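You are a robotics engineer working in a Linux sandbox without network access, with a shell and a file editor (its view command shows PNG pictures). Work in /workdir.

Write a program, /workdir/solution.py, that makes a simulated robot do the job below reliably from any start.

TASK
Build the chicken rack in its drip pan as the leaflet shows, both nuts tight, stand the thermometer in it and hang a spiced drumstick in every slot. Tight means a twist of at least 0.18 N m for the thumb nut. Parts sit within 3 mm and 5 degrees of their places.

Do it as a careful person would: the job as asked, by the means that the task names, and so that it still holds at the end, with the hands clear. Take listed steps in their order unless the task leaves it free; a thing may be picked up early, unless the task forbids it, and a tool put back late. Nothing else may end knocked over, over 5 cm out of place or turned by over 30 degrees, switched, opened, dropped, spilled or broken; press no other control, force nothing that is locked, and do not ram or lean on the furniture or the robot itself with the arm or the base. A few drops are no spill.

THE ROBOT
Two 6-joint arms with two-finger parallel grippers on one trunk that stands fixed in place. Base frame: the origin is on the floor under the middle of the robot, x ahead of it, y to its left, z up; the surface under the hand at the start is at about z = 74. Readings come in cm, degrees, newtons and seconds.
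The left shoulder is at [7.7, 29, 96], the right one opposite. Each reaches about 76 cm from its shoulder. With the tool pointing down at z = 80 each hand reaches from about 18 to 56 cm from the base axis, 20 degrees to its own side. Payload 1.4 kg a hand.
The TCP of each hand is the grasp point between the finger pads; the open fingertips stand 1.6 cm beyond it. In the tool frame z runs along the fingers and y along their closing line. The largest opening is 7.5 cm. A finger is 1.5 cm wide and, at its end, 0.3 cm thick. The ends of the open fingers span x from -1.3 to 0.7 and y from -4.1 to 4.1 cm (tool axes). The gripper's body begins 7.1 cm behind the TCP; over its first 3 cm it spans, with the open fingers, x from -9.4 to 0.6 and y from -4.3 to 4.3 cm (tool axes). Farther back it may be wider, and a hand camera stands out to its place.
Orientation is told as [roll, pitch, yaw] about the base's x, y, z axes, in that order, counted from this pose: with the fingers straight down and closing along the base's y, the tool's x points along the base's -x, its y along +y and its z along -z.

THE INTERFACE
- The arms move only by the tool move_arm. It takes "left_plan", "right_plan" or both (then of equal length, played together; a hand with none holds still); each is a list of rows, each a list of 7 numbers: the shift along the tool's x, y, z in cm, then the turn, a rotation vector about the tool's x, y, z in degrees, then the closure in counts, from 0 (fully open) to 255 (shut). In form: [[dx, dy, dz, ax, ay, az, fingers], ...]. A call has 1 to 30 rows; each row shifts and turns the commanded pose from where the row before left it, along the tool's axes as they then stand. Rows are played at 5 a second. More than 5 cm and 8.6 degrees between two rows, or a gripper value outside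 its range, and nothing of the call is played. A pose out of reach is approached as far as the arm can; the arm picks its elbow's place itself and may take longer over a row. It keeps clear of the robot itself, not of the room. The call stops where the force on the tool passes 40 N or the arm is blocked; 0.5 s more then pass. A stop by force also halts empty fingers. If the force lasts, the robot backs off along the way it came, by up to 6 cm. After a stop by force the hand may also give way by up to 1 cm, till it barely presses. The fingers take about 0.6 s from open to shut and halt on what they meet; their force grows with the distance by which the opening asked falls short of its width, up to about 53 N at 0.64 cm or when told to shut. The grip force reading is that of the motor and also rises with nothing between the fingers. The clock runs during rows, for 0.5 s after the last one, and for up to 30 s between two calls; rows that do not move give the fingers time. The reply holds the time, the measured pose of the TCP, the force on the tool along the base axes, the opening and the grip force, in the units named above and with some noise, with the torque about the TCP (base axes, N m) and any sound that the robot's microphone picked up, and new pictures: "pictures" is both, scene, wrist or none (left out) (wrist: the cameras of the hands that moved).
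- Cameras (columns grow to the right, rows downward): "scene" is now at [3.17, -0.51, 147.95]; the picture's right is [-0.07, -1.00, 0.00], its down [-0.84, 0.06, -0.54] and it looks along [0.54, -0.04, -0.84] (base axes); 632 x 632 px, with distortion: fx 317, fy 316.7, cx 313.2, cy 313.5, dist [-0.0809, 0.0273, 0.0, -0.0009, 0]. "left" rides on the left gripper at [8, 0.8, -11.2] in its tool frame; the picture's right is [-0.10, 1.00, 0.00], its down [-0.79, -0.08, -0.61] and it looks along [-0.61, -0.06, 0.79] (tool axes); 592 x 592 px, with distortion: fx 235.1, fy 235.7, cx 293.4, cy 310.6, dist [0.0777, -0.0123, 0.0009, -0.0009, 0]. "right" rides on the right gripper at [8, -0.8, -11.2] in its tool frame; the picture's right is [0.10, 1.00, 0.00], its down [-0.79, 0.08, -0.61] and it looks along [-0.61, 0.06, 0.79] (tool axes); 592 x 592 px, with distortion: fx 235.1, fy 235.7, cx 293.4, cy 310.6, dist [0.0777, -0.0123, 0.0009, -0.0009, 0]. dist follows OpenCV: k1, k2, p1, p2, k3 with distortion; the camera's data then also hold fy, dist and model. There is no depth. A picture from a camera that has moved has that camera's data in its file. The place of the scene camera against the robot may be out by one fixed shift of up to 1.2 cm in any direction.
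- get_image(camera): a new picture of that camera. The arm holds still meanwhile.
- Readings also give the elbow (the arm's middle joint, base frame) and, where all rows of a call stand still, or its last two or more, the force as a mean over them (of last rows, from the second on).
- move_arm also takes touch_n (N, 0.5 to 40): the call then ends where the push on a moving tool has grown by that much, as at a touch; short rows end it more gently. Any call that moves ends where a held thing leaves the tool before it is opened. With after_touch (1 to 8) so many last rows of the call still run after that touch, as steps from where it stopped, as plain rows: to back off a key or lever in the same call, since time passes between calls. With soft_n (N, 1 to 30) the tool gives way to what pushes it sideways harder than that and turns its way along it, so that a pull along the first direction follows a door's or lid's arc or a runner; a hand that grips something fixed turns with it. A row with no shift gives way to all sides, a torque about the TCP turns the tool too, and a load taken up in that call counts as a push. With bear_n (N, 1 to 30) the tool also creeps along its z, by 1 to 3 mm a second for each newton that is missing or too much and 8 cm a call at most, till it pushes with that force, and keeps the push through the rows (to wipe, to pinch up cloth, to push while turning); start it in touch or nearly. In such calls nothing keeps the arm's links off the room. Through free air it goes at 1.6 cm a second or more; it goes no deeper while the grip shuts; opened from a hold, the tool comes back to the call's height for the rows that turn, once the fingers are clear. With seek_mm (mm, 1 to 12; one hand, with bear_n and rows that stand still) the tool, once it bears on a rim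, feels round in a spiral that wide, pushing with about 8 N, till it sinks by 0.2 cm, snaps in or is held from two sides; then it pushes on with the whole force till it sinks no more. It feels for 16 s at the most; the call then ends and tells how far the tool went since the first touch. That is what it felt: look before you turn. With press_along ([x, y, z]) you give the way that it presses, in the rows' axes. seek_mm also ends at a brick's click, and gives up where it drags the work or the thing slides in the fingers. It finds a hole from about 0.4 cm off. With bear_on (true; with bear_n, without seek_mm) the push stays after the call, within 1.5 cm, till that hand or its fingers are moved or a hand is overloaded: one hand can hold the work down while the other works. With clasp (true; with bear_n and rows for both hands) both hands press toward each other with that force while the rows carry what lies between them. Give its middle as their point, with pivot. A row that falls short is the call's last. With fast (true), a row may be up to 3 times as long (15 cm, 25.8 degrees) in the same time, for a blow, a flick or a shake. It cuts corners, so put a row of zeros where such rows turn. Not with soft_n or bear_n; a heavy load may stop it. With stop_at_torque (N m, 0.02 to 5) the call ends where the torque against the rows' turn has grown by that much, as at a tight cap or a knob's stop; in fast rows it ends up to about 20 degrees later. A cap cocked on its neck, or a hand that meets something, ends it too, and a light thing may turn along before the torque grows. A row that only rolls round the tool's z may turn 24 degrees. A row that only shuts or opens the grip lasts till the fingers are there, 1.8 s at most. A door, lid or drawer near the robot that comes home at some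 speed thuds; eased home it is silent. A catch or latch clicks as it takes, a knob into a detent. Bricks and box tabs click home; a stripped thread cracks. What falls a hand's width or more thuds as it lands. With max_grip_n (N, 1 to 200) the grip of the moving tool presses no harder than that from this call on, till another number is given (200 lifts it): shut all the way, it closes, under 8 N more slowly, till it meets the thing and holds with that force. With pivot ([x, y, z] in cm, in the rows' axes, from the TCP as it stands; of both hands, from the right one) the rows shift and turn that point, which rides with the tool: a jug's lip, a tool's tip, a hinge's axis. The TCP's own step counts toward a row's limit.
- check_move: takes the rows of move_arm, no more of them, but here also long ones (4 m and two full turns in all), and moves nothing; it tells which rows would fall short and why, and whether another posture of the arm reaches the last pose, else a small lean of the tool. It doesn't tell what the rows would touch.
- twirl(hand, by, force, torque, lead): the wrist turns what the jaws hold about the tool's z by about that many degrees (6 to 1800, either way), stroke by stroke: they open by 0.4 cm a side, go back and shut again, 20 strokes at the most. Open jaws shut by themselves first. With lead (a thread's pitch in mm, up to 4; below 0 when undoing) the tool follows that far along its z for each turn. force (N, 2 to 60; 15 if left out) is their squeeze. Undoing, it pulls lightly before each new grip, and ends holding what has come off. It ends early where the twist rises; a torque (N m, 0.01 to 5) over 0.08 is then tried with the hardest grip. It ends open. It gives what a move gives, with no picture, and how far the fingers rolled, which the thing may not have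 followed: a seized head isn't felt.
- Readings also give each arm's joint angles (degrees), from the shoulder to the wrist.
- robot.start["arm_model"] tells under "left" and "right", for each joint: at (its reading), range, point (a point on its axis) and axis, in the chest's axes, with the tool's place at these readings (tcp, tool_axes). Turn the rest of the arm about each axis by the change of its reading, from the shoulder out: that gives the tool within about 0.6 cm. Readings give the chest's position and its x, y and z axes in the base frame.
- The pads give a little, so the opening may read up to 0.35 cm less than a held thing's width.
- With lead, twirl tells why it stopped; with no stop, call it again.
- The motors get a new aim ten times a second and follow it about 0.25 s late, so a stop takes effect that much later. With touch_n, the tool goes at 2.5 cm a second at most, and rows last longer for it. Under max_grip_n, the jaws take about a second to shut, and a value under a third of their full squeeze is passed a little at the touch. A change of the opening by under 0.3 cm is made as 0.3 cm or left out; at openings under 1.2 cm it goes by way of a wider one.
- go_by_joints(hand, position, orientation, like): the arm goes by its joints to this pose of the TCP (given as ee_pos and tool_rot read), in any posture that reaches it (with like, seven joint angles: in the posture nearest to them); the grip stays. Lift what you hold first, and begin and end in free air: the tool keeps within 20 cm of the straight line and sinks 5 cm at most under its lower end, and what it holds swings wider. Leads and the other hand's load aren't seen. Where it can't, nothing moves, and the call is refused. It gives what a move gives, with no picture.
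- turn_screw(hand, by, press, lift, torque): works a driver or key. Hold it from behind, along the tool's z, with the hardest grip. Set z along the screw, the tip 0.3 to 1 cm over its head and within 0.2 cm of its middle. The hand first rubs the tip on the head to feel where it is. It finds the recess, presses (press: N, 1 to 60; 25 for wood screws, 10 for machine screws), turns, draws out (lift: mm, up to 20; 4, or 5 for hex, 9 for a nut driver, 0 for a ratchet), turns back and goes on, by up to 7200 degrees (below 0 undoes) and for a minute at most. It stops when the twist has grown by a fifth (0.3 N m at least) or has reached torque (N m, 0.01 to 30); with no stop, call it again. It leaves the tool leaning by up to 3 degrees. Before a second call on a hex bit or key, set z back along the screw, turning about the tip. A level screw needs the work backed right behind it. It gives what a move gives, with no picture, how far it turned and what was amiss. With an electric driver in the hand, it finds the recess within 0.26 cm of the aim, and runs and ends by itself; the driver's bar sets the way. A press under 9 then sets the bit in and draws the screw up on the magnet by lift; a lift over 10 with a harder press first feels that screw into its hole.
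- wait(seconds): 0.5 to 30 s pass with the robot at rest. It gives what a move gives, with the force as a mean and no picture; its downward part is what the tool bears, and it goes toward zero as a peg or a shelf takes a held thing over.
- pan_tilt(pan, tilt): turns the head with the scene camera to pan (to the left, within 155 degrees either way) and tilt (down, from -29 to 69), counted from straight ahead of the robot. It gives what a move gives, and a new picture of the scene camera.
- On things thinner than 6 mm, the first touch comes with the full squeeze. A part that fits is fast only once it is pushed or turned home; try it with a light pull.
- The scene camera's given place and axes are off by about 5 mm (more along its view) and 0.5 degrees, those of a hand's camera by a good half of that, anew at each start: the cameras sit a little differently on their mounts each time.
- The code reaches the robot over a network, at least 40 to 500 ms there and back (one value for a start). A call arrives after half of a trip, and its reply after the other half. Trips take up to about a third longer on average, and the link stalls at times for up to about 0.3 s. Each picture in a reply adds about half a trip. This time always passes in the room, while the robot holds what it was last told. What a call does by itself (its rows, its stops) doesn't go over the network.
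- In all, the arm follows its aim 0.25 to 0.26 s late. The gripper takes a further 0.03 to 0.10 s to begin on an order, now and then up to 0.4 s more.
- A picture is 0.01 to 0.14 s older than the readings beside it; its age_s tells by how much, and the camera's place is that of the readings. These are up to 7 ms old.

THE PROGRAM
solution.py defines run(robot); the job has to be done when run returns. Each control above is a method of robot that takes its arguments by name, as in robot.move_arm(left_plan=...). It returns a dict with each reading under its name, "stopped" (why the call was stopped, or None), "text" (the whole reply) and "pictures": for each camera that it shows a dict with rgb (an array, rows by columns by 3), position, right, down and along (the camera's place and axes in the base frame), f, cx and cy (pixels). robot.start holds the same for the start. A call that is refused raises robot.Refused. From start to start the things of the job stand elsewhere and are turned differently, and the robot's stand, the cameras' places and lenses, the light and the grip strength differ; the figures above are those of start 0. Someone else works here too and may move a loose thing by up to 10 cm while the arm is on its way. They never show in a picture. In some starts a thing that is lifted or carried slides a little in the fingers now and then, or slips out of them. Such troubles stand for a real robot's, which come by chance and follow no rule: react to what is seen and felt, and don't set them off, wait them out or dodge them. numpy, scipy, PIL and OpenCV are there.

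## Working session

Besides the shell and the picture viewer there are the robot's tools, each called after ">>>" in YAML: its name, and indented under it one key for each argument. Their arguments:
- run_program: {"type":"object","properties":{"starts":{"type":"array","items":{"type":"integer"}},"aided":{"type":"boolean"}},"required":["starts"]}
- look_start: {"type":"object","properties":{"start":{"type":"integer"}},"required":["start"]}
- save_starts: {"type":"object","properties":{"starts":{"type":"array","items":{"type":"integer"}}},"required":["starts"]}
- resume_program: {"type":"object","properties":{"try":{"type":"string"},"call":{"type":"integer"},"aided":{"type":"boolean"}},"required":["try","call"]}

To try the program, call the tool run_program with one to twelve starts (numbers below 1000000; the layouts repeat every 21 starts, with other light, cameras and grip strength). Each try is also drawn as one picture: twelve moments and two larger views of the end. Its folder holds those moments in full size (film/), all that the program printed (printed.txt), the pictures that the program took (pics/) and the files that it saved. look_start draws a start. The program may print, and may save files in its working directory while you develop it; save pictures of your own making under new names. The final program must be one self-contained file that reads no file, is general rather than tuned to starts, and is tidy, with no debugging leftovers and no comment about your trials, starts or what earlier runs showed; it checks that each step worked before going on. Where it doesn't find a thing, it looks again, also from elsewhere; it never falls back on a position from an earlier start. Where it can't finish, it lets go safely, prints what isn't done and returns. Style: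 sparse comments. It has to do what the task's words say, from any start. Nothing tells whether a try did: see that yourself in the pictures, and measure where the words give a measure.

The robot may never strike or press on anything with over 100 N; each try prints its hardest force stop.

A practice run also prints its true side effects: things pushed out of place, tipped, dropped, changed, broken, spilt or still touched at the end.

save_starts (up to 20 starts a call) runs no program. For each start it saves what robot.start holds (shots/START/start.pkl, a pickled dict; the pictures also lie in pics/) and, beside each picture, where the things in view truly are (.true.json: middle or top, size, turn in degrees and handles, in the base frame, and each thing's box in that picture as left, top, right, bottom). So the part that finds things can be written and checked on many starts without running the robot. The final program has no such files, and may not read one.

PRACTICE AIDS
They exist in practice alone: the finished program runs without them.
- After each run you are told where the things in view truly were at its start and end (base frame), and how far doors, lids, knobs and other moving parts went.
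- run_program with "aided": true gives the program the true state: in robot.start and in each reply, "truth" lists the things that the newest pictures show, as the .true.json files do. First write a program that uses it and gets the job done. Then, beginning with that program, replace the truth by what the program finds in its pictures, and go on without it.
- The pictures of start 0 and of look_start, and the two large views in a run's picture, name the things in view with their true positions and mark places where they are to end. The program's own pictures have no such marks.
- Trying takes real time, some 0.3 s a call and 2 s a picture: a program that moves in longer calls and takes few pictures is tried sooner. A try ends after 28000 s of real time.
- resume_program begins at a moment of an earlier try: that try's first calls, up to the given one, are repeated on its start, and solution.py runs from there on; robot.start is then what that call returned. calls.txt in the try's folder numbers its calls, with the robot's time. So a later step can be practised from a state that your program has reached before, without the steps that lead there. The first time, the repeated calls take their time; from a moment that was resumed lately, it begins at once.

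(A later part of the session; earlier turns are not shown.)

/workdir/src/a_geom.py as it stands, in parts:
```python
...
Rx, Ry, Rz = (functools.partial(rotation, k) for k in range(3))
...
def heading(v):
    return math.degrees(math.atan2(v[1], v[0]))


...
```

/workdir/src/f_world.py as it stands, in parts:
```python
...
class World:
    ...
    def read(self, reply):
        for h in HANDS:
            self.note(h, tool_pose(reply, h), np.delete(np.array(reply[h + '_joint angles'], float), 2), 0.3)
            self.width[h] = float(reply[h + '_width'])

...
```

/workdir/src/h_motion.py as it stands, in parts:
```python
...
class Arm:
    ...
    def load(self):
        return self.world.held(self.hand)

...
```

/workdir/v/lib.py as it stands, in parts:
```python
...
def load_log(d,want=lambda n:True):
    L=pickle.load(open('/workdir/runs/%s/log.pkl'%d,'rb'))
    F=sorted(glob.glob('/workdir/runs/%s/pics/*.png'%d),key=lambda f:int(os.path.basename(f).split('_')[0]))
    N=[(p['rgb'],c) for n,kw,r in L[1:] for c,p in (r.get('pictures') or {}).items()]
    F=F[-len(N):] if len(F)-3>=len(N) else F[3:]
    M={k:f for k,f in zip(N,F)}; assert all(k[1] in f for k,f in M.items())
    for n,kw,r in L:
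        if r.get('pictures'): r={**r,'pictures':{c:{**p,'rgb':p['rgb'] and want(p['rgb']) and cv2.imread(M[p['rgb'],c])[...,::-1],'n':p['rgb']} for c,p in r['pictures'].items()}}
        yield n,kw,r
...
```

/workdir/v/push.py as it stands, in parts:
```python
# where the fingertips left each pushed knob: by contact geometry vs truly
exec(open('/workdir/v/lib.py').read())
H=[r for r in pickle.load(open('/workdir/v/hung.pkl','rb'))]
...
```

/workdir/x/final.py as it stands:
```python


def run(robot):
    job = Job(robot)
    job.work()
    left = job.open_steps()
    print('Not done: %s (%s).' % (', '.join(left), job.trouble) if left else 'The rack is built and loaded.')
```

>>> run_program:
  starts: [147,149,150,151,152,153,156,157,158,161,163,167]
  aided: true

```text
start 147: the program ran to its end; ended at 1844 s after 1001 calls; force stops 0; side effects: none; picture: runs/039_start147/film.png
truly, at the start (base frame, cm): drip pan middle [49.7, -4.8, 75.0], turned -92.0 degrees; rack upright middle [36.8, -39.0, 82.2], turned -87.0 degrees; rack upright middle [45.5, -37.5, 82.2], turned -61.0 degrees; cross brace middle [44.8, 44.5, 74.6], turned -93.0 degrees; slotted rail middle [59.7, 33.6, 75.0], turned -98.0 degrees; oven thermometer middle [34.4, -49.8, 75.8], turned 75.0 degrees; spiced drumstick middle [36.7, 16.1, 76.5], turned 178.0 degrees; spiced drumstick middle [43.7, 15.8, 76.5], turned 178.0 degrees; spiced drumstick middle [50.7, 15.6, 76.5], turned 178.0 degrees; spiced drumstick middle [57.7, 15.3, 76.5], turned 178.0 degrees; spiced drumstick middle [64.6, 15.0, 76.5], turned 178.0 degrees; spiced drumstick middle [35.9, -22.5, 76.5], turned -2.0 degrees; spiced drumstick middle [42.9, -22.7, 76.5], turned -2.0 degrees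; spiced drumstick middle [49.9, -23.0, 76.5], turned -2.0 degrees; spiced drumstick middle [56.8, -23.3, 76.5], turned -2.0 degrees; spiced drumstick middle [63.8, -23.6, 76.5], turned -2.0 degrees
truly, at the end (base frame, cm): drip pan middle [44.7, -3.6, 75.0], turned -93.0 degrees; rack upright middle [31.3, -2.9, 82.6], turned -93.0 degrees; rack upright middle [58.0, -4.2, 82.6], turned -93.0 degrees; cross brace middle [44.7, -3.6, 76.2], turned -93.0 degrees; slotted rail middle [44.6, -3.5, 90.2], turned -93.0 degrees; oven thermometer middle [44.6, -3.5, 88.3], turned 162.0 degrees; spiced drumstick middle [49.3, -0.4, 85.0], turned 21.0 degrees; spiced drumstick middle [44.9, -0.2, 85.0], turned 20.0 degrees; spiced drumstick middle [54.0, -0.6, 85.0], turned 20.0 degrees; spiced drumstick middle [40.3, 0.0, 85.0], turned 9.0 degrees; spiced drumstick middle [35.5, 0.2, 85.0], turned 8.0 degrees; spiced drumstick middle [49.1, -7.2, 85.0], turned 155.0 degrees; spiced drumstick middle [53.6, -7.4, 85.0], turned 130.0 degrees; spiced drumstick middle [44.5, -6.9, 85.0], turned 154.0 degrees; spiced drumstick middle [39.8, -6.8, 85.0], turned 165.0 degrees; spiced drumstick middle [35.2, -6.5, 85.0], turned 153.0 degrees
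open: 0

start 149: the program ran to its end; ended at 1910 s after 993 calls; force stops 0; side effects: none; picture: runs/039_start149/film.png
truly, at the start (base frame, cm): drip pan middle [38.6, -5.4, 75.0], turned -92.0 degrees; rack upright middle [27.5, -38.2, 82.2], turned -77.0 degrees; rack upright middle [36.4, -46.1, 82.2], turned -78.0 degrees; cross brace middle [34.5, 45.5, 74.6], turned 106.0 degrees; slotted rail middle [39.2, 32.8, 75.0], turned -89.0 degrees; oven thermometer middle [44.4, -35.5, 75.8], turned 157.0 degrees; spiced drumstick middle [24.1, 17.1, 76.5], turned 178.0 degrees; spiced drumstick middle [31.1, 16.9, 76.5], turned 178.0 degrees; spiced drumstick middle [38.1, 16.7, 76.5], turned 178.0 degrees; spiced drumstick middle [45.1, 16.5, 76.5], turned 178.0 degrees; spiced drumstick middle [52.1, 16.2, 76.5], turned 178.0 degrees; spiced drumstick middle [26.5, -22.7, 76.5], turned 0.0 degrees; spiced drumstick middle [33.5, -22.7, 76.5], turned 0.0 degrees; spiced drumstick middle [40.5, -22.7, 76.5], turned 0.0 degrees; spiced drumstick middle [47.5, -22.7, 76.5], turned 0.0 degrees; spiced drumstick middle [54.5, -22.7, 76.5], turned 0.0 degrees
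truly, at the end (base frame, cm): drip pan middle [38.6, -5.5, 75.0], turned -92.0 degrees; rack upright middle [25.2, -5.1, 82.6], turned -92.0 degrees; rack upright middle [52.0, -5.8, 82.6], turned -92.0 degrees; cross brace middle [38.6, -5.5, 76.2], turned 88.0 degrees; slotted rail middle [38.5, -5.4, 90.2], turned -91.0 degrees; oven thermometer middle [38.6, -5.4, 88.3], turned 179.0 degrees; spiced drumstick middle [29.3, -1.8, 85.0], turned -39.0 degrees; spiced drumstick middle [34.1, -1.9, 85.0], turned -27.0 degrees; spiced drumstick middle [38.6, -2.0, 85.0], turned -2.0 degrees; spiced drumstick middle [43.4, -2.2, 85.0], turned 10.0 degrees; spiced drumstick middle [47.9, -2.3, 85.0], turned 22.0 degrees; spiced drumstick middle [38.4, -8.8, 85.0], turned 178.0 degrees; spiced drumstick middle [47.8, -9.1, 85.0], turned 156.0 degrees; spiced drumstick middle [43.0, -9.0, 85.0], turned 178.0 degrees; spiced drumstick middle [29.2, -8.5, 85.0], turned -170.0 degrees; spiced drumstick middle [33.9, -8.6, 85.0], turned -170.0 degrees
open: 0

start 150: the program ran to its end; ended at 2106 s after 982 calls; force stops 0; side effects: none; picture: runs/039_start150/film.png
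truly, at the start (base frame, cm): drip pan middle [44.9, -10.4, 75.0], turned 87.0 degrees; rack upright middle [33.7, -47.5, 82.2], turned -79.0 degrees; rack upright middle [40.3, -46.7, 82.2], turned -92.0 degrees; cross brace middle [49.4, 39.4, 74.6], turned -87.0 degrees; slotted rail middle [43.9, 29.3, 75.0], turned -93.0 degrees; oven thermometer middle [27.2, -47.7, 75.8], turned 6.0 degrees; spiced drumstick middle [32.9, 14.6, 76.5], turned 176.0 degrees; spiced drumstick middle [39.9, 14.1, 76.5], turned 176.0 degrees; spiced drumstick middle [46.9, 13.7, 76.5], turned 176.0 degrees; spiced drumstick middle [53.9, 13.2, 76.5], turned 176.0 degrees; spiced drumstick middle [60.9, 12.8, 76.5], turned 176.0 degrees; spiced drumstick middle [31.8, -28.9, 76.5], turned -5.0 degrees; spiced drumstick middle [38.7, -29.5, 76.5], turned -5.0 degrees; spiced drumstick middle [45.7, -30.2, 76.5], turned -5.0 degrees; spiced drumstick middle [52.7, -30.8, 76.5], turned -5.0 degrees; spiced drumstick middle [59.6, -31.4, 76.5], turned -5.0 degrees
truly, at the end (base frame, cm): drip pan middle [44.8, -10.4, 75.0], turned 87.0 degrees; rack upright middle [31.5, -9.7, 82.6], turned -93.0 degrees; rack upright middle [58.2, -11.2, 82.6], turned -93.0 degrees; cross brace middle [44.8, -10.4, 76.2], turned -93.0 degrees; slotted rail middle [44.8, -10.4, 90.2], turned -93.0 degrees; oven thermometer middle [44.9, -10.3, 88.3], turned 48.0 degrees; spiced drumstick middle [40.4, -6.9, 85.0], turned -28.0 degrees; spiced drumstick middle [45.2, -7.1, 85.0], turned 9.0 degrees; spiced drumstick middle [49.8, -7.3, 85.0], turned 20.0 degrees; spiced drumstick middle [54.4, -7.7, 85.0], turned 19.0 degrees; spiced drumstick middle [35.8, -6.6, 85.0], turned -3.0 degrees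; spiced drumstick middle [49.4, -14.2, 85.0], turned 141.0 degrees; spiced drumstick middle [53.9, -14.3, 85.0], turned 141.0 degrees; spiced drumstick middle [44.5, -13.9, 85.0], turned 177.0 degrees; spiced drumstick middle [40.0, -13.7, 85.0], turned 177.0 degrees; spiced drumstick middle [35.4, -13.4, 85.0], turned 177.0 degrees
open: 0

start 151: the program ran to its end; ended at 1878 s after 1055 calls; force stops 0; side effects: none; picture: runs/039_start151/film.png
truly, at the start (base frame, cm): drip pan middle [36.1, -5.2, 75.0], turned -80.0 degrees; rack upright middle [22.7, -44.5, 82.2], turned -84.0 degrees; rack upright middle [30.7, -46.0, 82.2], turned -102.0 degrees; cross brace middle [34.9, 41.1, 74.6], turned -91.0 degrees; slotted rail middle [37.6, 29.2, 75.0], turned -87.0 degrees; oven thermometer middle [55.2, -49.7, 75.8], turned -49.0 degrees; spiced drumstick middle [20.0, 14.9, 76.5], turned 179.0 degrees; spiced drumstick middle [27.0, 14.8, 76.5], turned 179.0 degrees; spiced drumstick middle [34.0, 14.6, 76.5], turned 179.0 degrees; spiced drumstick middle [41.0, 14.5, 76.5], turned 179.0 degrees; spiced drumstick middle [48.0, 14.4, 76.5], turned 179.0 degrees; spiced drumstick middle [22.4, -25.7, 76.5], turned -2.0 degrees; spiced drumstick middle [29.4, -25.9, 76.5], turned -2.0 degrees; spiced drumstick middle [36.4, -26.2, 76.5], turned -2.0 degrees; spiced drumstick middle [43.4, -26.5, 76.5], turned -2.0 degrees; spiced drumstick middle [50.4, -26.7, 76.5], turned -2.0 degrees
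truly, at the end (base frame, cm): drip pan middle [36.1, -5.1, 75.0], turned -80.0 degrees; rack upright middle [23.0, -7.5, 82.6], turned -80.0 degrees; rack upright middle [49.3, -2.8, 82.6], turned -80.0 degrees; cross brace middle [36.1, -5.2, 76.2], turned -80.0 degrees; slotted rail middle [36.1, -5.1, 90.2], turned 100.0 degrees; oven thermometer middle [36.0, -5.0, 88.3], turned 71.0 degrees; spiced drumstick middle [26.4, -3.4, 85.0], turned -37.0 degrees; spiced drumstick middle [30.9, -2.7, 85.0], turned -38.0 degrees; spiced drumstick middle [35.6, -2.0, 85.0], turned -15.0 degrees; spiced drumstick middle [44.7, -0.2, 85.0], turned 10.0 degrees; spiced drumstick middle [40.1, -1.1, 85.0], turned 10.0 degrees; spiced drumstick middle [27.6, -10.1, 85.0], turned -134.0 degrees; spiced drumstick middle [41.2, -7.8, 85.0], turned 82.0 degrees; spiced drumstick middle [45.9, -6.8, 85.0], turned 154.0 degrees; spiced drumstick middle [36.6, -8.4, 85.0], turned 178.0 degrees; spiced drumstick middle [32.1, -9.2, 85.0], turned -170.0 degrees
Trouble with the rail: stopped in row 7 (left hand): the held thing left the tool; the commanded pose is now the measured one.
Trouble with the near nut: the right arm fell short.
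Trouble with the far nut: the right arm fell short.
open: 0

start 152: the program ran to its end; ended at 2245 s after 1069 calls; force stops 0; side effects: none; picture: runs/039_start152/film.png
truly, at the start (base frame, cm): drip pan middle [52.7, -2.4, 75.0], turned -90.0 degrees; rack upright middle [36.1, -40.2, 82.2], turned -79.0 degrees; rack upright middle [51.5, -38.9, 82.2], turned -113.0 degrees; cross brace middle [52.6, 44.3, 74.6], turned -104.0 degrees; slotted rail middle [49.0, 32.7, 75.0], turned -89.0 degrees; oven thermometer middle [69.1, -44.7, 75.8], turned 134.0 degrees; spiced drumstick middle [36.9, 16.6, 76.5], turned -177.0 degrees; spiced drumstick middle [43.8, 16.9, 76.5], turned -177.0 degrees; spiced drumstick middle [50.8, 17.2, 76.5], turned -177.0 degrees; spiced drumstick middle [57.8, 17.5, 76.5], turned -177.0 degrees; spiced drumstick middle [64.8, 17.8, 76.5], turned -177.0 degrees; spiced drumstick middle [35.5, -24.9, 76.5], turned 3.0 degrees; spiced drumstick middle [42.4, -24.6, 76.5], turned 3.0 degrees; spiced drumstick middle [49.4, -24.2, 76.5], turned 3.0 degrees; spiced drumstick middle [56.4, -23.9, 76.5], turned 3.0 degrees; spiced drumstick middle [63.4, -23.5, 76.5], turned 3.0 degrees
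truly, at the end (base frame, cm): drip pan middle [44.4, -3.6, 75.0], turned -90.0 degrees; rack upright middle [31.0, -3.6, 82.6], turned -90.0 degrees; rack upright middle [57.7, -3.5, 82.6], turned -90.0 degrees; cross brace middle [44.4, -3.6, 76.2], turned -90.0 degrees; slotted rail middle [44.3, -3.5, 90.2], turned -90.0 degrees; oven thermometer middle [44.4, -3.4, 88.3], turned 152.0 degrees; spiced drumstick middle [53.5, -0.2, 85.0], turned 23.0 degrees; spiced drumstick middle [48.8, -0.1, 85.0], turned 24.0 degrees; spiced drumstick middle [44.4, -0.2, 85.0], turned 12.0 degrees; spiced drumstick middle [39.7, -0.2, 85.0], turned 12.0 degrees; spiced drumstick middle [35.0, -0.2, 85.0], turned 11.0 degrees; spiced drumstick middle [53.5, -7.0, 85.0], turned 144.0 degrees; spiced drumstick middle [49.1, -6.9, 85.0], turned 155.0 degrees; spiced drumstick middle [44.4, -7.1, 85.0], turned 179.0 degrees; spiced drumstick middle [39.8, -7.0, 85.0], turned 168.0 degrees; spiced drumstick middle [35.3, -6.9, 85.0], turned -180.0 degrees
Trouble with the thermometer: stopped in row 7 (right hand): the held thing left the tool; the commanded pose is now the measured one.
open: 0

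start 153: the program ran to its end; ended at 1903 s after 1006 calls; force stops 0; side effects: none; picture: runs/039_start153/film.png
truly, at the start (base frame, cm): drip pan middle [43.4, -1.7, 75.0], turned -82.0 degrees; rack upright middle [33.7, -42.7, 82.2], turned -86.0 degrees; rack upright middle [41.5, -38.2, 82.2], turned -68.0 degrees; cross brace middle [50.2, 43.3, 74.6], turned 97.0 degrees; slotted rail middle [44.9, 33.7, 75.0], turned -86.0 degrees; oven thermometer middle [57.1, -52.3, 75.8], turned -41.0 degrees; spiced drumstick middle [31.2, 17.5, 76.5], turned -179.0 degrees; spiced drumstick middle [38.2, 17.6, 76.5], turned -179.0 degrees; spiced drumstick middle [45.2, 17.7, 76.5], turned -179.0 degrees; spiced drumstick middle [52.2, 17.8, 76.5], turned -179.0 degrees; spiced drumstick middle [59.2, 17.9, 76.5], turned -179.0 degrees; spiced drumstick middle [31.8, -22.0, 76.5], turned 1.0 degrees; spiced drumstick middle [38.8, -21.9, 76.5], turned 1.0 degrees; spiced drumstick middle [45.8, -21.7, 76.5], turned 1.0 degrees; spiced drumstick middle [52.8, -21.6, 76.5], turned 1.0 degrees; spiced drumstick middle [59.8, -21.4, 76.5], turned 1.0 degrees
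truly, at the end (base frame, cm): drip pan middle [43.4, -1.7, 75.0], turned -82.0 degrees; rack upright middle [30.2, -3.5, 82.6], turned 98.0 degrees; rack upright middle [56.6, 0.1, 82.6], turned -82.0 degrees; cross brace middle [43.4, -1.7, 76.2], turned 98.0 degrees; slotted rail middle [43.3, -1.6, 90.2], turned -82.0 degrees; oven thermometer middle [43.4, -1.6, 88.3], turned 120.0 degrees; spiced drumstick middle [38.4, 0.9, 85.0], turned -17.0 degrees; spiced drumstick middle [47.6, 2.2, 85.0], turned 20.0 degrees; spiced drumstick middle [52.1, 2.8, 85.0], turned 30.0 degrees; spiced drumstick middle [42.9, 1.6, 85.0], turned 8.0 degrees; spiced drumstick middle [33.7, 0.4, 85.0], turned -28.0 degrees; spiced drumstick middle [44.0, -5.1, 85.0], turned 164.0 degrees; spiced drumstick middle [53.0, -3.8, 85.0], turned 128.0 degrees; spiced drumstick middle [48.4, -4.4, 85.0], turned 152.0 degrees; spiced drumstick middle [39.4, -5.6, 85.0], turned 163.0 degrees; spiced drumstick middle [34.6, -6.3, 85.0], turned -173.0 degrees
open: 0

start 156: the program ran to its end; ended at 2320 s after 1234 calls; force stops 0; side effects: none; picture: runs/039_start156/film.png
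truly, at the start (base frame, cm): drip pan middle [54.0, -5.2, 75.0], turned -91.0 degrees; rack upright middle [43.6, -42.5, 82.2], turned -102.0 degrees; rack upright middle [51.6, -43.8, 82.2], turned -66.0 degrees; cross brace middle [55.3, 40.6, 74.6], turned 83.0 degrees; slotted rail middle [56.1, 29.7, 75.0], turned -85.0 degrees; oven thermometer middle [76.5, -47.3, 75.8], turned 105.0 degrees; spiced drumstick middle [41.5, 14.6, 76.5], turned 180.0 degrees; spiced drumstick middle [48.5, 14.6, 76.5], turned 180.0 degrees; spiced drumstick middle [55.5, 14.6, 76.5], turned 180.0 degrees; spiced drumstick middle [62.5, 14.5, 76.5], turned 180.0 degrees; spiced drumstick middle [69.5, 14.5, 76.5], turned 180.0 degrees; spiced drumstick middle [40.3, -25.1, 76.5], turned -1.0 degrees; spiced drumstick middle [47.3, -25.3, 76.5], turned -1.0 degrees; spiced drumstick middle [54.3, -25.4, 76.5], turned -1.0 degrees; spiced drumstick middle [61.3, -25.6, 76.5], turned -1.0 degrees; spiced drumstick middle [68.3, -25.7, 76.5], turned -1.0 degrees
truly, at the end (base frame, cm): drip pan middle [46.1, -5.0, 75.0], turned -91.0 degrees; rack upright middle [59.5, -5.3, 82.6], turned -91.0 degrees; rack upright middle [32.8, -4.7, 82.6], turned -91.0 degrees; cross brace middle [46.1, -5.0, 76.2], turned 89.0 degrees; slotted rail middle [46.1, -4.9, 90.2], turned -91.0 degrees; oven thermometer middle [46.1, -4.9, 88.3], turned 99.0 degrees; spiced drumstick middle [50.9, -1.7, 85.0], turned 22.0 degrees; spiced drumstick middle [46.2, -1.6, 85.0], turned 11.0 degrees; spiced drumstick middle [55.5, -1.8, 85.0], turned 22.0 degrees; spiced drumstick middle [41.7, -1.5, 85.0], turned 11.0 degrees; spiced drumstick middle [37.1, -1.3, 85.0], turned 45.0 degrees;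 spiced drumstick middle [45.9, -8.4, 85.0], turned 154.0 degrees; spiced drumstick middle [50.5, -8.6, 85.0], turned 143.0 degrees; spiced drumstick middle [55.3, -8.6, 85.0], turned 119.0 degrees; spiced drumstick middle [41.6, -8.3, 85.0], turned -169.0 degrees; spiced drumstick middle [36.7, -8.2, 85.0], turned 155.0 degrees
Trouble with the thermometer: the block is not where it was.
Trouble with putting back the block: the block is not where it was.
open: 0

start 157: the program ran to its end; ended at 2352 s after 1216 calls; force stops 0; side effects: none; picture: runs/039_start157/film.png
truly, at the start (base frame, cm): drip pan middle [56.2, -2.6, 75.0], turned -86.0 degrees; rack upright middle [43.1, -46.0, 82.2], turned -79.0 degrees; rack upright middle [57.2, -46.1, 82.2], turned -81.0 degrees; cross brace middle [51.0, 46.0, 74.6], turned -98.0 degrees; slotted rail middle [54.0, 35.0, 75.0], turned -94.0 degrees; oven thermometer middle [75.2, -35.5, 75.8], turned 24.0 degrees; spiced drumstick middle [42.1, 18.8, 76.5], turned 178.0 degrees; spiced drumstick middle [49.1, 18.6, 76.5], turned 178.0 degrees; spiced drumstick middle [56.1, 18.4, 76.5], turned 178.0 degrees; spiced drumstick middle [63.1, 18.2, 76.5], turned 178.0 degrees; spiced drumstick middle [70.1, 18.1, 76.5], turned 178.0 degrees; spiced drumstick middle [40.9, -22.0, 76.5], turned 0.0 degrees; spiced drumstick middle [47.9, -22.0, 76.5], turned 0.0 degrees; spiced drumstick middle [54.9, -22.0, 76.5], turned 0.0 degrees; spiced drumstick middle [61.9, -22.0, 76.5], turned 0.0 degrees; spiced drumstick middle [68.9, -22.0, 76.5], turned 0.0 degrees
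truly, at the end (base frame, cm): drip pan middle [46.3, -2.0, 75.0], turned -87.0 degrees; rack upright middle [59.7, -1.2, 82.6], turned -87.0 degrees; rack upright middle [33.0, -2.7, 82.6], turned 93.0 degrees; cross brace middle [46.3, -2.0, 76.2], turned -87.0 degrees; slotted rail middle [46.3, -1.9, 90.2], turned -87.0 degrees; oven thermometer middle [46.3, -1.9, 88.3], turned 110.0 degrees; spiced drumstick middle [50.9, 1.6, 85.0], turned 23.0 degrees; spiced drumstick middle [55.4, 1.8, 85.0], turned 30.0 degrees; spiced drumstick middle [46.1, 1.4, 85.0], turned 15.0 degrees; spiced drumstick middle [41.4, 1.2, 85.0], turned 14.0 degrees; spiced drumstick middle [36.9, 0.8, 85.0], turned 17.0 degrees; spiced drumstick middle [55.8, -4.9, 85.0], turned 124.0 degrees; spiced drumstick middle [51.2, -5.1, 85.0], turned 148.0 degrees; spiced drumstick middle [46.6, -5.2, 85.0], turned 160.0 degrees; spiced drumstick middle [41.8, -5.6, 85.0], turned 111.0 degrees; spiced drumstick middle [37.2, -5.8, 85.0], turned 123.0 degrees
Trouble with the near nut: the nut is not where it was.
Trouble with the far nut: the nut is not where it was.
open: 0

start 158: the program ran to its end; ended at 2193 s after 1078 calls; force stops 0; side effects: none; picture: runs/039_start158/film.png
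truly, at the start (base frame, cm): drip pan middle [46.7, -2.4, 75.0], turned -91.0 degrees; rack upright middle [32.1, -36.5, 82.2], turned -68.0 degrees; rack upright middle [42.8, -38.5, 82.2], turned -83.0 degrees; cross brace middle [40.6, 44.3, 74.6], turned -93.0 degrees; slotted rail middle [43.8, 33.8, 75.0], turned -86.0 degrees; oven thermometer middle [67.5, -39.6, 75.8], turned -35.0 degrees; spiced drumstick middle [32.6, 18.1, 76.5], turned 176.0 degrees; spiced drumstick middle [39.6, 17.7, 76.5], turned 176.0 degrees; spiced drumstick middle [46.6, 17.2, 76.5], turned 176.0 degrees; spiced drumstick middle [53.6, 16.8, 76.5], turned 176.0 degrees; spiced drumstick middle [60.5, 16.4, 76.5], turned 176.0 degrees; spiced drumstick middle [32.8, -22.7, 76.5], turned 6.0 degrees; spiced drumstick middle [39.8, -22.0, 76.5], turned 6.0 degrees; spiced drumstick middle [46.7, -21.2, 76.5], turned 6.0 degrees; spiced drumstick middle [53.7, -20.4, 76.5], turned 6.0 degrees; spiced drumstick middle [60.6, -19.6, 76.5], turned 6.0 degrees
truly, at the end (base frame, cm): drip pan middle [43.8, -1.7, 75.0], turned -91.0 degrees; rack upright middle [30.4, -1.6, 82.6], turned -91.0 degrees; rack upright middle [57.1, -1.9, 82.6], turned -91.0 degrees; cross brace middle [43.8, -1.8, 76.2], turned -91.0 degrees; slotted rail middle [43.7, -1.7, 90.2], turned -90.0 degrees; oven thermometer middle [43.8, -1.7, 88.3], turned 99.0 degrees; spiced drumstick middle [39.2, 1.7, 85.0], turned 11.0 degrees; spiced drumstick middle [53.0, 1.7, 85.0], turned 23.0 degrees; spiced drumstick middle [48.3, 1.6, 85.0], turned 24.0 degrees; spiced drumstick middle [43.7, 1.7, 85.0], turned 11.0 degrees; spiced drumstick middle [34.5, 1.7, 85.0], turned -12.0 degrees; spiced drumstick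 middle [48.3, -5.2, 85.0], turned 156.0 degrees; spiced drumstick middle [52.9, -5.2, 85.0], turned 132.0 degrees; spiced drumstick middle [43.7, -5.2, 85.0], turned 156.0 degrees; spiced drumstick middle [39.1, -5.2, 85.0], turned 168.0 degrees; spiced drumstick middle [34.4, -5.1, 85.0], turned -169.0 degrees
Trouble with the near nut: the nut is not where it was.
Trouble with drumstick 10: the drumstick did not go into its slot.
open: 0

start 161: the program ran to its end; ended at 2015 s after 997 calls; force stops 0; side effects: none; picture: runs/039_start161/film.png
truly, at the start (base frame, cm): drip pan middle [42.6, -1.2, 75.0], turned -90.0 degrees; rack upright middle [26.2, -37.5, 82.2], turned -87.0 degrees; rack upright middle [33.8, -37.6, 82.2], turned -103.0 degrees; cross brace middle [37.4, 45.7, 74.6], turned 87.0 degrees; slotted rail middle [38.0, 34.2, 75.0], turned -103.0 degrees; oven thermometer middle [56.3, -34.0, 75.8], turned 77.0 degrees; spiced drumstick middle [26.6, 17.3, 76.5], turned 180.0 degrees; spiced drumstick middle [33.6, 17.3, 76.5], turned 180.0 degrees; spiced drumstick middle [40.6, 17.3, 76.5], turned 180.0 degrees; spiced drumstick middle [47.6, 17.2, 76.5], turned 180.0 degrees; spiced drumstick middle [54.6, 17.2, 76.5], turned 180.0 degrees; spiced drumstick middle [27.8, -23.3, 76.5], turned 5.0 degrees; spiced drumstick middle [34.7, -22.7, 76.5], turned 5.0 degrees; spiced drumstick middle [41.7, -22.1, 76.5], turned 5.0 degrees; spiced drumstick middle [48.7, -21.4, 76.5], turned 5.0 degrees; spiced drumstick middle [55.7, -20.8, 76.5], turned 5.0 degrees
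truly, at the end (base frame, cm): drip pan middle [42.6, -1.2, 75.0], turned -90.0 degrees; rack upright middle [56.0, -1.2, 82.6], turned -91.0 degrees; rack upright middle [29.3, -1.2, 82.6], turned 89.0 degrees; cross brace middle [42.6, -1.2, 76.2], turned 90.0 degrees; slotted rail middle [42.6, -1.1, 90.2], turned -90.0 degrees; oven thermometer middle [42.7, -1.1, 88.3], turned 118.0 degrees; spiced drumstick middle [33.4, 2.2, 85.0], turned -25.0 degrees; spiced drumstick middle [42.7, 2.2, 85.0], turned 12.0 degrees; spiced drumstick middle [38.1, 2.2, 85.0], turned 96.0 degrees; spiced drumstick middle [51.6, 2.2, 85.0], turned 23.0 degrees; spiced drumstick middle [47.4, 2.2, 85.0], turned 23.0 degrees; spiced drumstick middle [47.2, -4.6, 85.0], turned -180.0 degrees; spiced drumstick middle [51.8, -4.6, 85.0], turned 146.0 degrees; spiced drumstick middle [42.7, -4.6, 85.0], turned 168.0 degrees; spiced drumstick middle [38.1, -4.6, 85.0], turned -175.0 degrees; spiced drumstick middle [33.3, -4.5, 85.0], turned -167.0 degrees
open: 0

start 163: the program ran to its end; ended at 1833 s after 1016 calls; force stops 0; side effects: none; picture: runs/039_start163/film.png
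truly, at the start (base frame, cm): drip pan middle [41.0, -3.7, 75.0], turned -86.0 degrees; rack upright middle [25.5, -42.8, 82.2], turned -102.0 degrees; rack upright middle [38.4, -37.4, 82.2], turned -109.0 degrees; cross brace middle [34.4, 45.0, 74.6], turned 102.0 degrees; slotted rail middle [40.0, 32.2, 75.0], turned 99.0 degrees; oven thermometer middle [63.0, -42.9, 75.8], turned 61.0 degrees; spiced drumstick middle [26.0, 14.3, 76.5], turned -180.0 degrees; spiced drumstick middle [33.0, 14.3, 76.5], turned -180.0 degrees; spiced drumstick middle [40.0, 14.3, 76.5], turned -180.0 degrees; spiced drumstick middle [47.0, 14.3, 76.5], turned -180.0 degrees; spiced drumstick middle [54.0, 14.3, 76.5], turned -180.0 degrees; spiced drumstick middle [25.7, -22.8, 76.5], turned -1.0 degrees; spiced drumstick middle [32.7, -22.9, 76.5], turned -1.0 degrees; spiced drumstick middle [39.7, -23.0, 76.5], turned -1.0 degrees; spiced drumstick middle [46.7, -23.1, 76.5], turned -1.0 degrees; spiced drumstick middle [53.7, -23.1, 76.5], turned -1.0 degrees
truly, at the end (base frame, cm): drip pan middle [40.9, -3.7, 75.0], turned -86.0 degrees; rack upright middle [27.6, -4.7, 82.6], turned -86.0 degrees; rack upright middle [54.3, -2.7, 82.6], turned -86.0 degrees; cross brace middle [40.9, -3.7, 76.2], turned 94.0 degrees; slotted rail middle [40.9, -3.7, 90.2], turned 95.0 degrees; oven thermometer middle [40.9, -3.6, 88.3], turned 105.0 degrees; spiced drumstick middle [31.3, -0.9, 85.0], turned -33.0 degrees; spiced drumstick middle [36.0, -0.7, 85.0], turned -21.0 degrees; spiced drumstick middle [45.1, 0.0, 85.0], turned 17.0 degrees; spiced drumstick middle [40.6, -0.3, 85.0], turned 5.0 degrees; spiced drumstick middle [49.8, 0.3, 85.0], turned 27.0 degrees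; spiced drumstick middle [41.0, -7.1, 85.0], turned -175.0 degrees; spiced drumstick middle [45.8, -6.8, 85.0], turned 161.0 degrees; spiced drumstick middle [50.2, -6.5, 85.0], turned 149.0 degrees; spiced drumstick middle [36.5, -7.5, 85.0], turned -175.0 degrees; spiced drumstick middle [31.8, -7.9, 85.0], turned -175.0 degrees
Trouble with the brace: stopped in row 6 (left hand): the held thing left the tool; the commanded pose is now the measured one.
open: 0

start 167: the program ran to its end; ended at 1777 s after 992 calls; force stops 0; side effects: none; picture: runs/039_start167/film.png
truly, at the start (base frame, cm): drip pan middle [52.6, -5.0, 75.0], turned -90.0 degrees; rack upright middle [38.6, -38.5, 82.2], turned -90.0 degrees; rack upright middle [47.4, -43.7, 82.2], turned -78.0 degrees; cross brace middle [50.2, 42.5, 74.6], turned 88.0 degrees; slotted rail middle [52.0, 30.6, 75.0], turned 92.0 degrees; oven thermometer middle [53.5, -37.3, 75.8], turned -5.0 degrees; spiced drumstick middle [37.4, 16.4, 76.5], turned 176.0 degrees; spiced drumstick middle [44.4, 16.0, 76.5], turned 176.0 degrees; spiced drumstick middle [51.4, 15.6, 76.5], turned 176.0 degrees; spiced drumstick middle [58.4, 15.1, 76.5], turned 176.0 degrees; spiced drumstick middle [65.4, 14.7, 76.5], turned 176.0 degrees; spiced drumstick middle [35.8, -23.1, 76.5], turned 2.0 degrees; spiced drumstick middle [42.8, -22.9, 76.5], turned 2.0 degrees; spiced drumstick middle [49.8, -22.6, 76.5], turned 2.0 degrees; spiced drumstick middle [56.8, -22.4, 76.5], turned 2.0 degrees; spiced drumstick middle [63.8, -22.1, 76.5], turned 2.0 degrees
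truly, at the end (base frame, cm): drip pan middle [44.9, -3.3, 75.0], turned -90.0 degrees; rack upright middle [31.5, -3.2, 82.6], turned 90.0 degrees; rack upright middle [58.2, -3.3, 82.6], turned -91.0 degrees; cross brace middle [44.9, -3.3, 76.2], turned 90.0 degrees; slotted rail middle [44.8, -3.3, 90.2], turned 90.0 degrees; oven thermometer middle [44.9, -3.2, 88.3], turned 113.0 degrees; spiced drumstick middle [49.5, 0.0, 85.0], turned 23.0 degrees; spiced drumstick middle [44.8, 0.1, 85.0], turned 12.0 degrees; spiced drumstick middle [54.1, 0.1, 85.0], turned 22.0 degrees; spiced drumstick middle [40.4, 0.2, 85.0], turned 11.0 degrees; spiced drumstick middle [35.8, 0.1, 85.0], turned 10.0 degrees; spiced drumstick middle [53.9, -6.9, 85.0], turned 144.0 degrees; spiced drumstick middle [49.4, -6.7, 85.0], turned 157.0 degrees; spiced drumstick middle [45.0, -6.7, 85.0], turned 156.0 degrees; spiced drumstick middle [40.2, -6.7, 85.0], turned 168.0 degrees; spiced drumstick middle [35.6, -6.7, 85.0], turned 180.0 degrees
Trouble with the near nut: the nut is not where it was.
open: 0
```

```bash
cd /workdir; cat > v/fin.py <<'E'
# true end places of the drumsticks against the leaflet's (aided dev runs): fin.py 'RUN*'
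exec(open('/workdir/v/lib.py').read())
A=[]
for d in sorted(glob.glob('/workdir/runs/%s/log.pkl'%sys.argv[1])):
    L=pickle.load(open(d,'rb')); tr=[t for n,kw,r in L[-14:] for t in r.get('truth') or []]
    ra=[t for t in tr if t['name']=='slotted rail'][-1]; pan=[t for t in tr if t['name']=='drip pan'][-1]; up={t['centre'][0]>ra['centre'][0]:t for t in tr if t['name']=='rack upright'}
    R=Rz(heading(np.subtract(up[True]['centre'],up[False]['centre']))); got={}
    for t in tr:
        p,q=(R.T@np.subtract(t['centre'],o['centre']) for o in(ra,pan))
        if t['name']=='spiced drumstick' and abs(p[1])<6 and p[2]>-6:
            k=round(p[0]/4.6); got[2-k+5*(p[1]>0)]=(p[0]-4.6*k,abs(p[1])-3.4,q[0]-4.6*k,abs(q[1])-3.4)
    a=np.array([got[k] for k in sorted(got)]); A.append(a)
    print(d.split('/')[-2][-3:],len(a),'out',a[:,1],'worst rail %.2f pan %.2f'%(np.hypot(*a[:,:2].T).max(),np.hypot(*a[:,2:].T).max()))
A=np.array([a for a in A if len(a)==10])
for n,s in(('right',slice(0,5)),('left',slice(5,10))): print(n,'dx,out (rail) dx,out (pan): mean',A[:,s].mean((0,1)),'sd',A[:,s].std((0,1)))
print('by slot',A[...,1].mean(0),A[...,0].mean(0))
E
v/py v/fin.py '039*'; grep -h pushed runs/039*/dbg.txt | python -c "
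import sys,numpy as np
for h in('left','right'):
    pass
L=[l for l in sys.stdin]
for h in('left','right'):
    s=np.array([float(l.split()[-1]) for l in L if h in l]); print(h,len(s),s.mean().round(3),s.std().round(3),np.percentile(s,[0,5,50,95,100]))"
```

```text
147 10 out [ 0.06  0.08  0.    0.13  0.05 -0.05 -0.08 -0.09 -0.11 -0.15] worst rail 0.18 pan 0.18
149 10 out [ 0.06  0.08  0.   -0.08 -0.06 -0.06 -0.07  0.   -0.02 -0.04] worst rail 0.23 pan 0.20
150 10 out [-0.02  0.14  0.11  0.16  0.12 -0.17 -0.02 -0.08 -0.15 -0.11] worst rail 0.29 pan 0.29
151 10 out [-0.    0.16 -0.06 -0.07  0.03 -0.09 -0.17 -0.26 -0.12 -0.02] worst rail 0.27 pan 0.27
152 10 out [ 0.13  0.02  0.2   0.08 -0.03 -0.13 -0.02 -0.1  -0.08 -0.07] worst rail 0.22 pan 0.20
153 10 out [ 0.09  0.06  0.16  0.04  0.08 -0.23 -0.22 -0.18 -0.26 -0.12] worst rail 0.28 pan 0.15
156 10 out [ 0.09  0.2   0.1   0.1   0.11 -0.09 -0.09 -0.1  -0.1  -0.  ] worst rail 0.23 pan 0.18
157 10 out [ 0.13  0.07 -0.09  0.04 -0.02 -0.22 -0.16 -0.09 -0.03 -0.18] worst rail 0.25 pan 0.22
158 10 out [-0.    0.05  0.1   0.15  0.1   0.1  -0.05 -0.   -0.05 -0.1 ] worst rail 0.16 pan 0.19
161 10 out [ 0.1  0.1  0.1  0.1  0.  -0.1 -0.1 -0.1 -0.1 -0.1] worst rail 0.22 pan 0.20
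163 10 out [ 0.09  0.06 -0.    0.06  0.11 -0.08 -0.02  0.01 -0.04  0.11] worst rail 0.22 pan 0.22
167 10 out [ 0.17 -0.02 -0.    0.02  0.03  0.03 -0.08 -0.    0.08 -0.03] worst rail 0.21 pan 0.25
right dx,out (rail) dx,out (pan): mean [ 0.02  0.06 -0.03  0.  ] sd [0.1  0.07 0.1  0.08]
left dx,out (rail) dx,out (pan): mean [ 0.04 -0.08 -0.01 -0.02] sd [0.1  0.08 0.11 0.08]
by slot [ 0.07  0.08  0.05  0.06  0.04 -0.09 -0.09 -0.08 -0.08 -0.07] [ 0.05  0.05  0.03  0.04 -0.05  0.07  0.08  0.05  0.05 -0.02]
left 65 0.017 0.056 [-0.1   -0.088  0.02   0.09   0.21 ]
right 69 0.029 0.056 [-0.1  -0.05  0.03  0.12  0.26]
```

```bash
cd /workdir && cat fin.sh && ./fin.sh && wc solution.py && awk 'length>120' solution.py | wc -l && grep -n "say(" solution.py | head; grep -n "DEV" solution.py | head; cat v/end38.py | head -60
```

```text
#!/bin/bash
# builds the tidy solution.py
cd /workdir; cat src/[a-z]_*.py x/final.py | grep -v '# DEV$' > solution.py; python -c "import ast;ast.parse(open('/workdir/solution.py').read())"; grep -n 'say(' solution.py; wc -l solution.py
2786 solution.py
  2786  16776 132867 solution.py
0
import numpy as np
# start: pan, upright a, upright b, brace, rail, thermometer, drumsticks
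D={133:"41 -2.3 54.2 -.5 27.8 -4.1 41 -2.3 41 -2.2 41.1 -2.2 31.5 -.2 35.9 .5 40.5 1.2 45.1 1.5 49.8 2.2 41.4 -5.3 46.1 -4.8 50.6 -4.2 36.8 -6.2 32.2 -6.7",
134:"42.4 -2.9 29 -3.2 55.7 -2.7 42.4 -3 42.4 -2.9 42.5 -2.9 33.2 .1 37.8 .1 51.4 .6 42.3 .3 46.8 .5 42.5 -6.1 47.1 -6 51.8 -6 33.2 -6.3 37.7 -6.3",
138:"38.7 -1.8 25.3 -1.5 52.1 -2.2 38.7 -1.9 38.6 -1.8 38.7 -1.8 29.5 1.6 38.9 1.5 43.5 1.3 47.9 1.3 34.3 1.4 43.3 -5 47.8 -5.4 38.4 -5.2 29.5 -4.9 33.9 -4.9",
139:"44.2 -3.8 30.8 -3.9 57.5 -3.8 44.2 -3.9 44.2 -3.8 44.2 -3.8 48.7 -.6 53.3 -.4 39.6 -.5 44.2 -.6 35 -.5 48.7 -7 53.5 -7 44.2 -7 39.4 -7.1 35 -7.3",
141:"45.2 -3.2 31.8 -3.2 58.5 -3.3 45.2 -3.3 45.1 -3.2 45.1 -3.1 40.4 .3 45.1 .1 54.4 .1 49.9 -.1 35.9 0 45.1 -6.7 49.6 -6.5 54.4 -6.5 40.4 -6.5 35.9 -6.5",
142:"41 -3.5 27.7 -4.6 54.3 -2.3 41 -3.5 41 -3.4 41 -3.5 31.4 -.8 36 -.4 40.6 -.1 49.7 .7 45.2 .3 41.3 -6.7 45.7 -6.5 50.3 -5.9 36.5 -7.1 32 -7.6",
143:"44.1 -4.7 30.8 -4.5 57.4 -4.9 44.1 -4.7 44.1 -4.7 44.1 -4.6 53.3 -1.5 48.6 -1.4 44 -1.5 39.4 -1.5 34.8 -1.3 48.5 -8 53.2 -8.1 43.9 -8 39.3 -8.1 34.8 -7.9",
144:"37.3 -1.6 24 -1.8 50.7 -1.3 37.3 -1.6 37.3 -1.5 37.4 -1.5 27.9 1.7 32.6 1.8 46.3 2 41.8 1.9 37.1 1.8 37.5 -4.6 42 -4.6 46.6 -4.6 32.7 -4.8 28.1 -5.1",
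145:"38.6 -2.6 25.3 -4.3 51.8 -.9 38.6 -2.7 38.5 -2.6 38.6 -2.5 29 -.4 33.5 -.1 47.3 1.8 38.1 .7 42.7 1.1 39 -5.9 43.6 -5.2 48.2 -4.7 29.8 -7.2 34.5 -6.5",
135:"46.2 -5.3 59.5 -5.4 32.8 -5.1 46.2 -5.3 46.1 -5.2 46.2 -5.2 46.3 -2 50.6 -1.7 55.4 -2 41.4 -1.8 36.8 -1.9 50.8 -8.5 46.2 -8.4 55.5 -8.5 41.5 -8.4 36.8 -8.3",
130:"36 -5.2 22.9 -7.5 49.2 -2.8 36.1 -5.2 36 -5.1 36 -5 26.2 -3.6 30.8 -2.7 35.3 -1.9 44.4 -.3 39.9 -1.2 27.6 -10.2 41 -7.5 45.6 -6.7 36.4 -8.3 32 -9.1",
127:"44.4 -4.2 31 -4.2 57.7 -4.3 44.4 -4.3 44.3 -4.2 44.4 -4.2 49 -1 53.7 -1 44.3 -.8 39.7 -.8 35 -1.1 53.4 -7.7 49.1 -7.6 44.3 -7.6 39.7 -7.4 35 -7.6"}
np.set_printoptions(precision=2,suppress=True,linewidth=200)
A=[]
for s,t in D.items():
    P=np.array(t.split(),float).reshape(-1,2); u=P[2]-P[1]; u*=np.sign(u[0])/np.linalg.norm(u); R=np.c_[u,[-u[1],u[0]]]
    L=(P-P[0])@R; d=(P[6:]-P[4])@R; dx=d[:,0]-4.6*np.round(d[:,0]/4.6); A+=list(abs(d[:,1]))
    print(s,'frame off max %.2f'%max(abs(abs(L[1:3,0])-13.4).max(),abs(L[1:3,1]).max(),abs(L[3:6]).max()),'slots',len({(round(a/4.6),b>0) for a,b in d}),'dx max %.2f'%abs(dx).max(),'|y|',np.sort(abs(d[:,1])))
print(np.mean(A),np.std(A),np.percentile(A,[0,5,50,95,100]))
for nom in (3.15,3.3,3.4):
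    r=[]
    for s,t in D.items():
        P=np.array(t.split(),float).reshape(-1,2); u=P[2]-P[1]; u*=np.sign(u[0])/np.linalg.norm(u); R=np.c_[u,[-u[1],u[0]]]
        d=(P[6:]-P[4])@R; dx=d[:,0]-4.6*np.round(d[:,0]/4.6); r.append(np.hypot(dx,abs(d[:,1])-nom))
    r=np.array(r); print(nom,'over .3:',(r>.3).sum(),'of',r.size,'starts',(r>.3).any(1).sum(),'worst',r.max(1))
```

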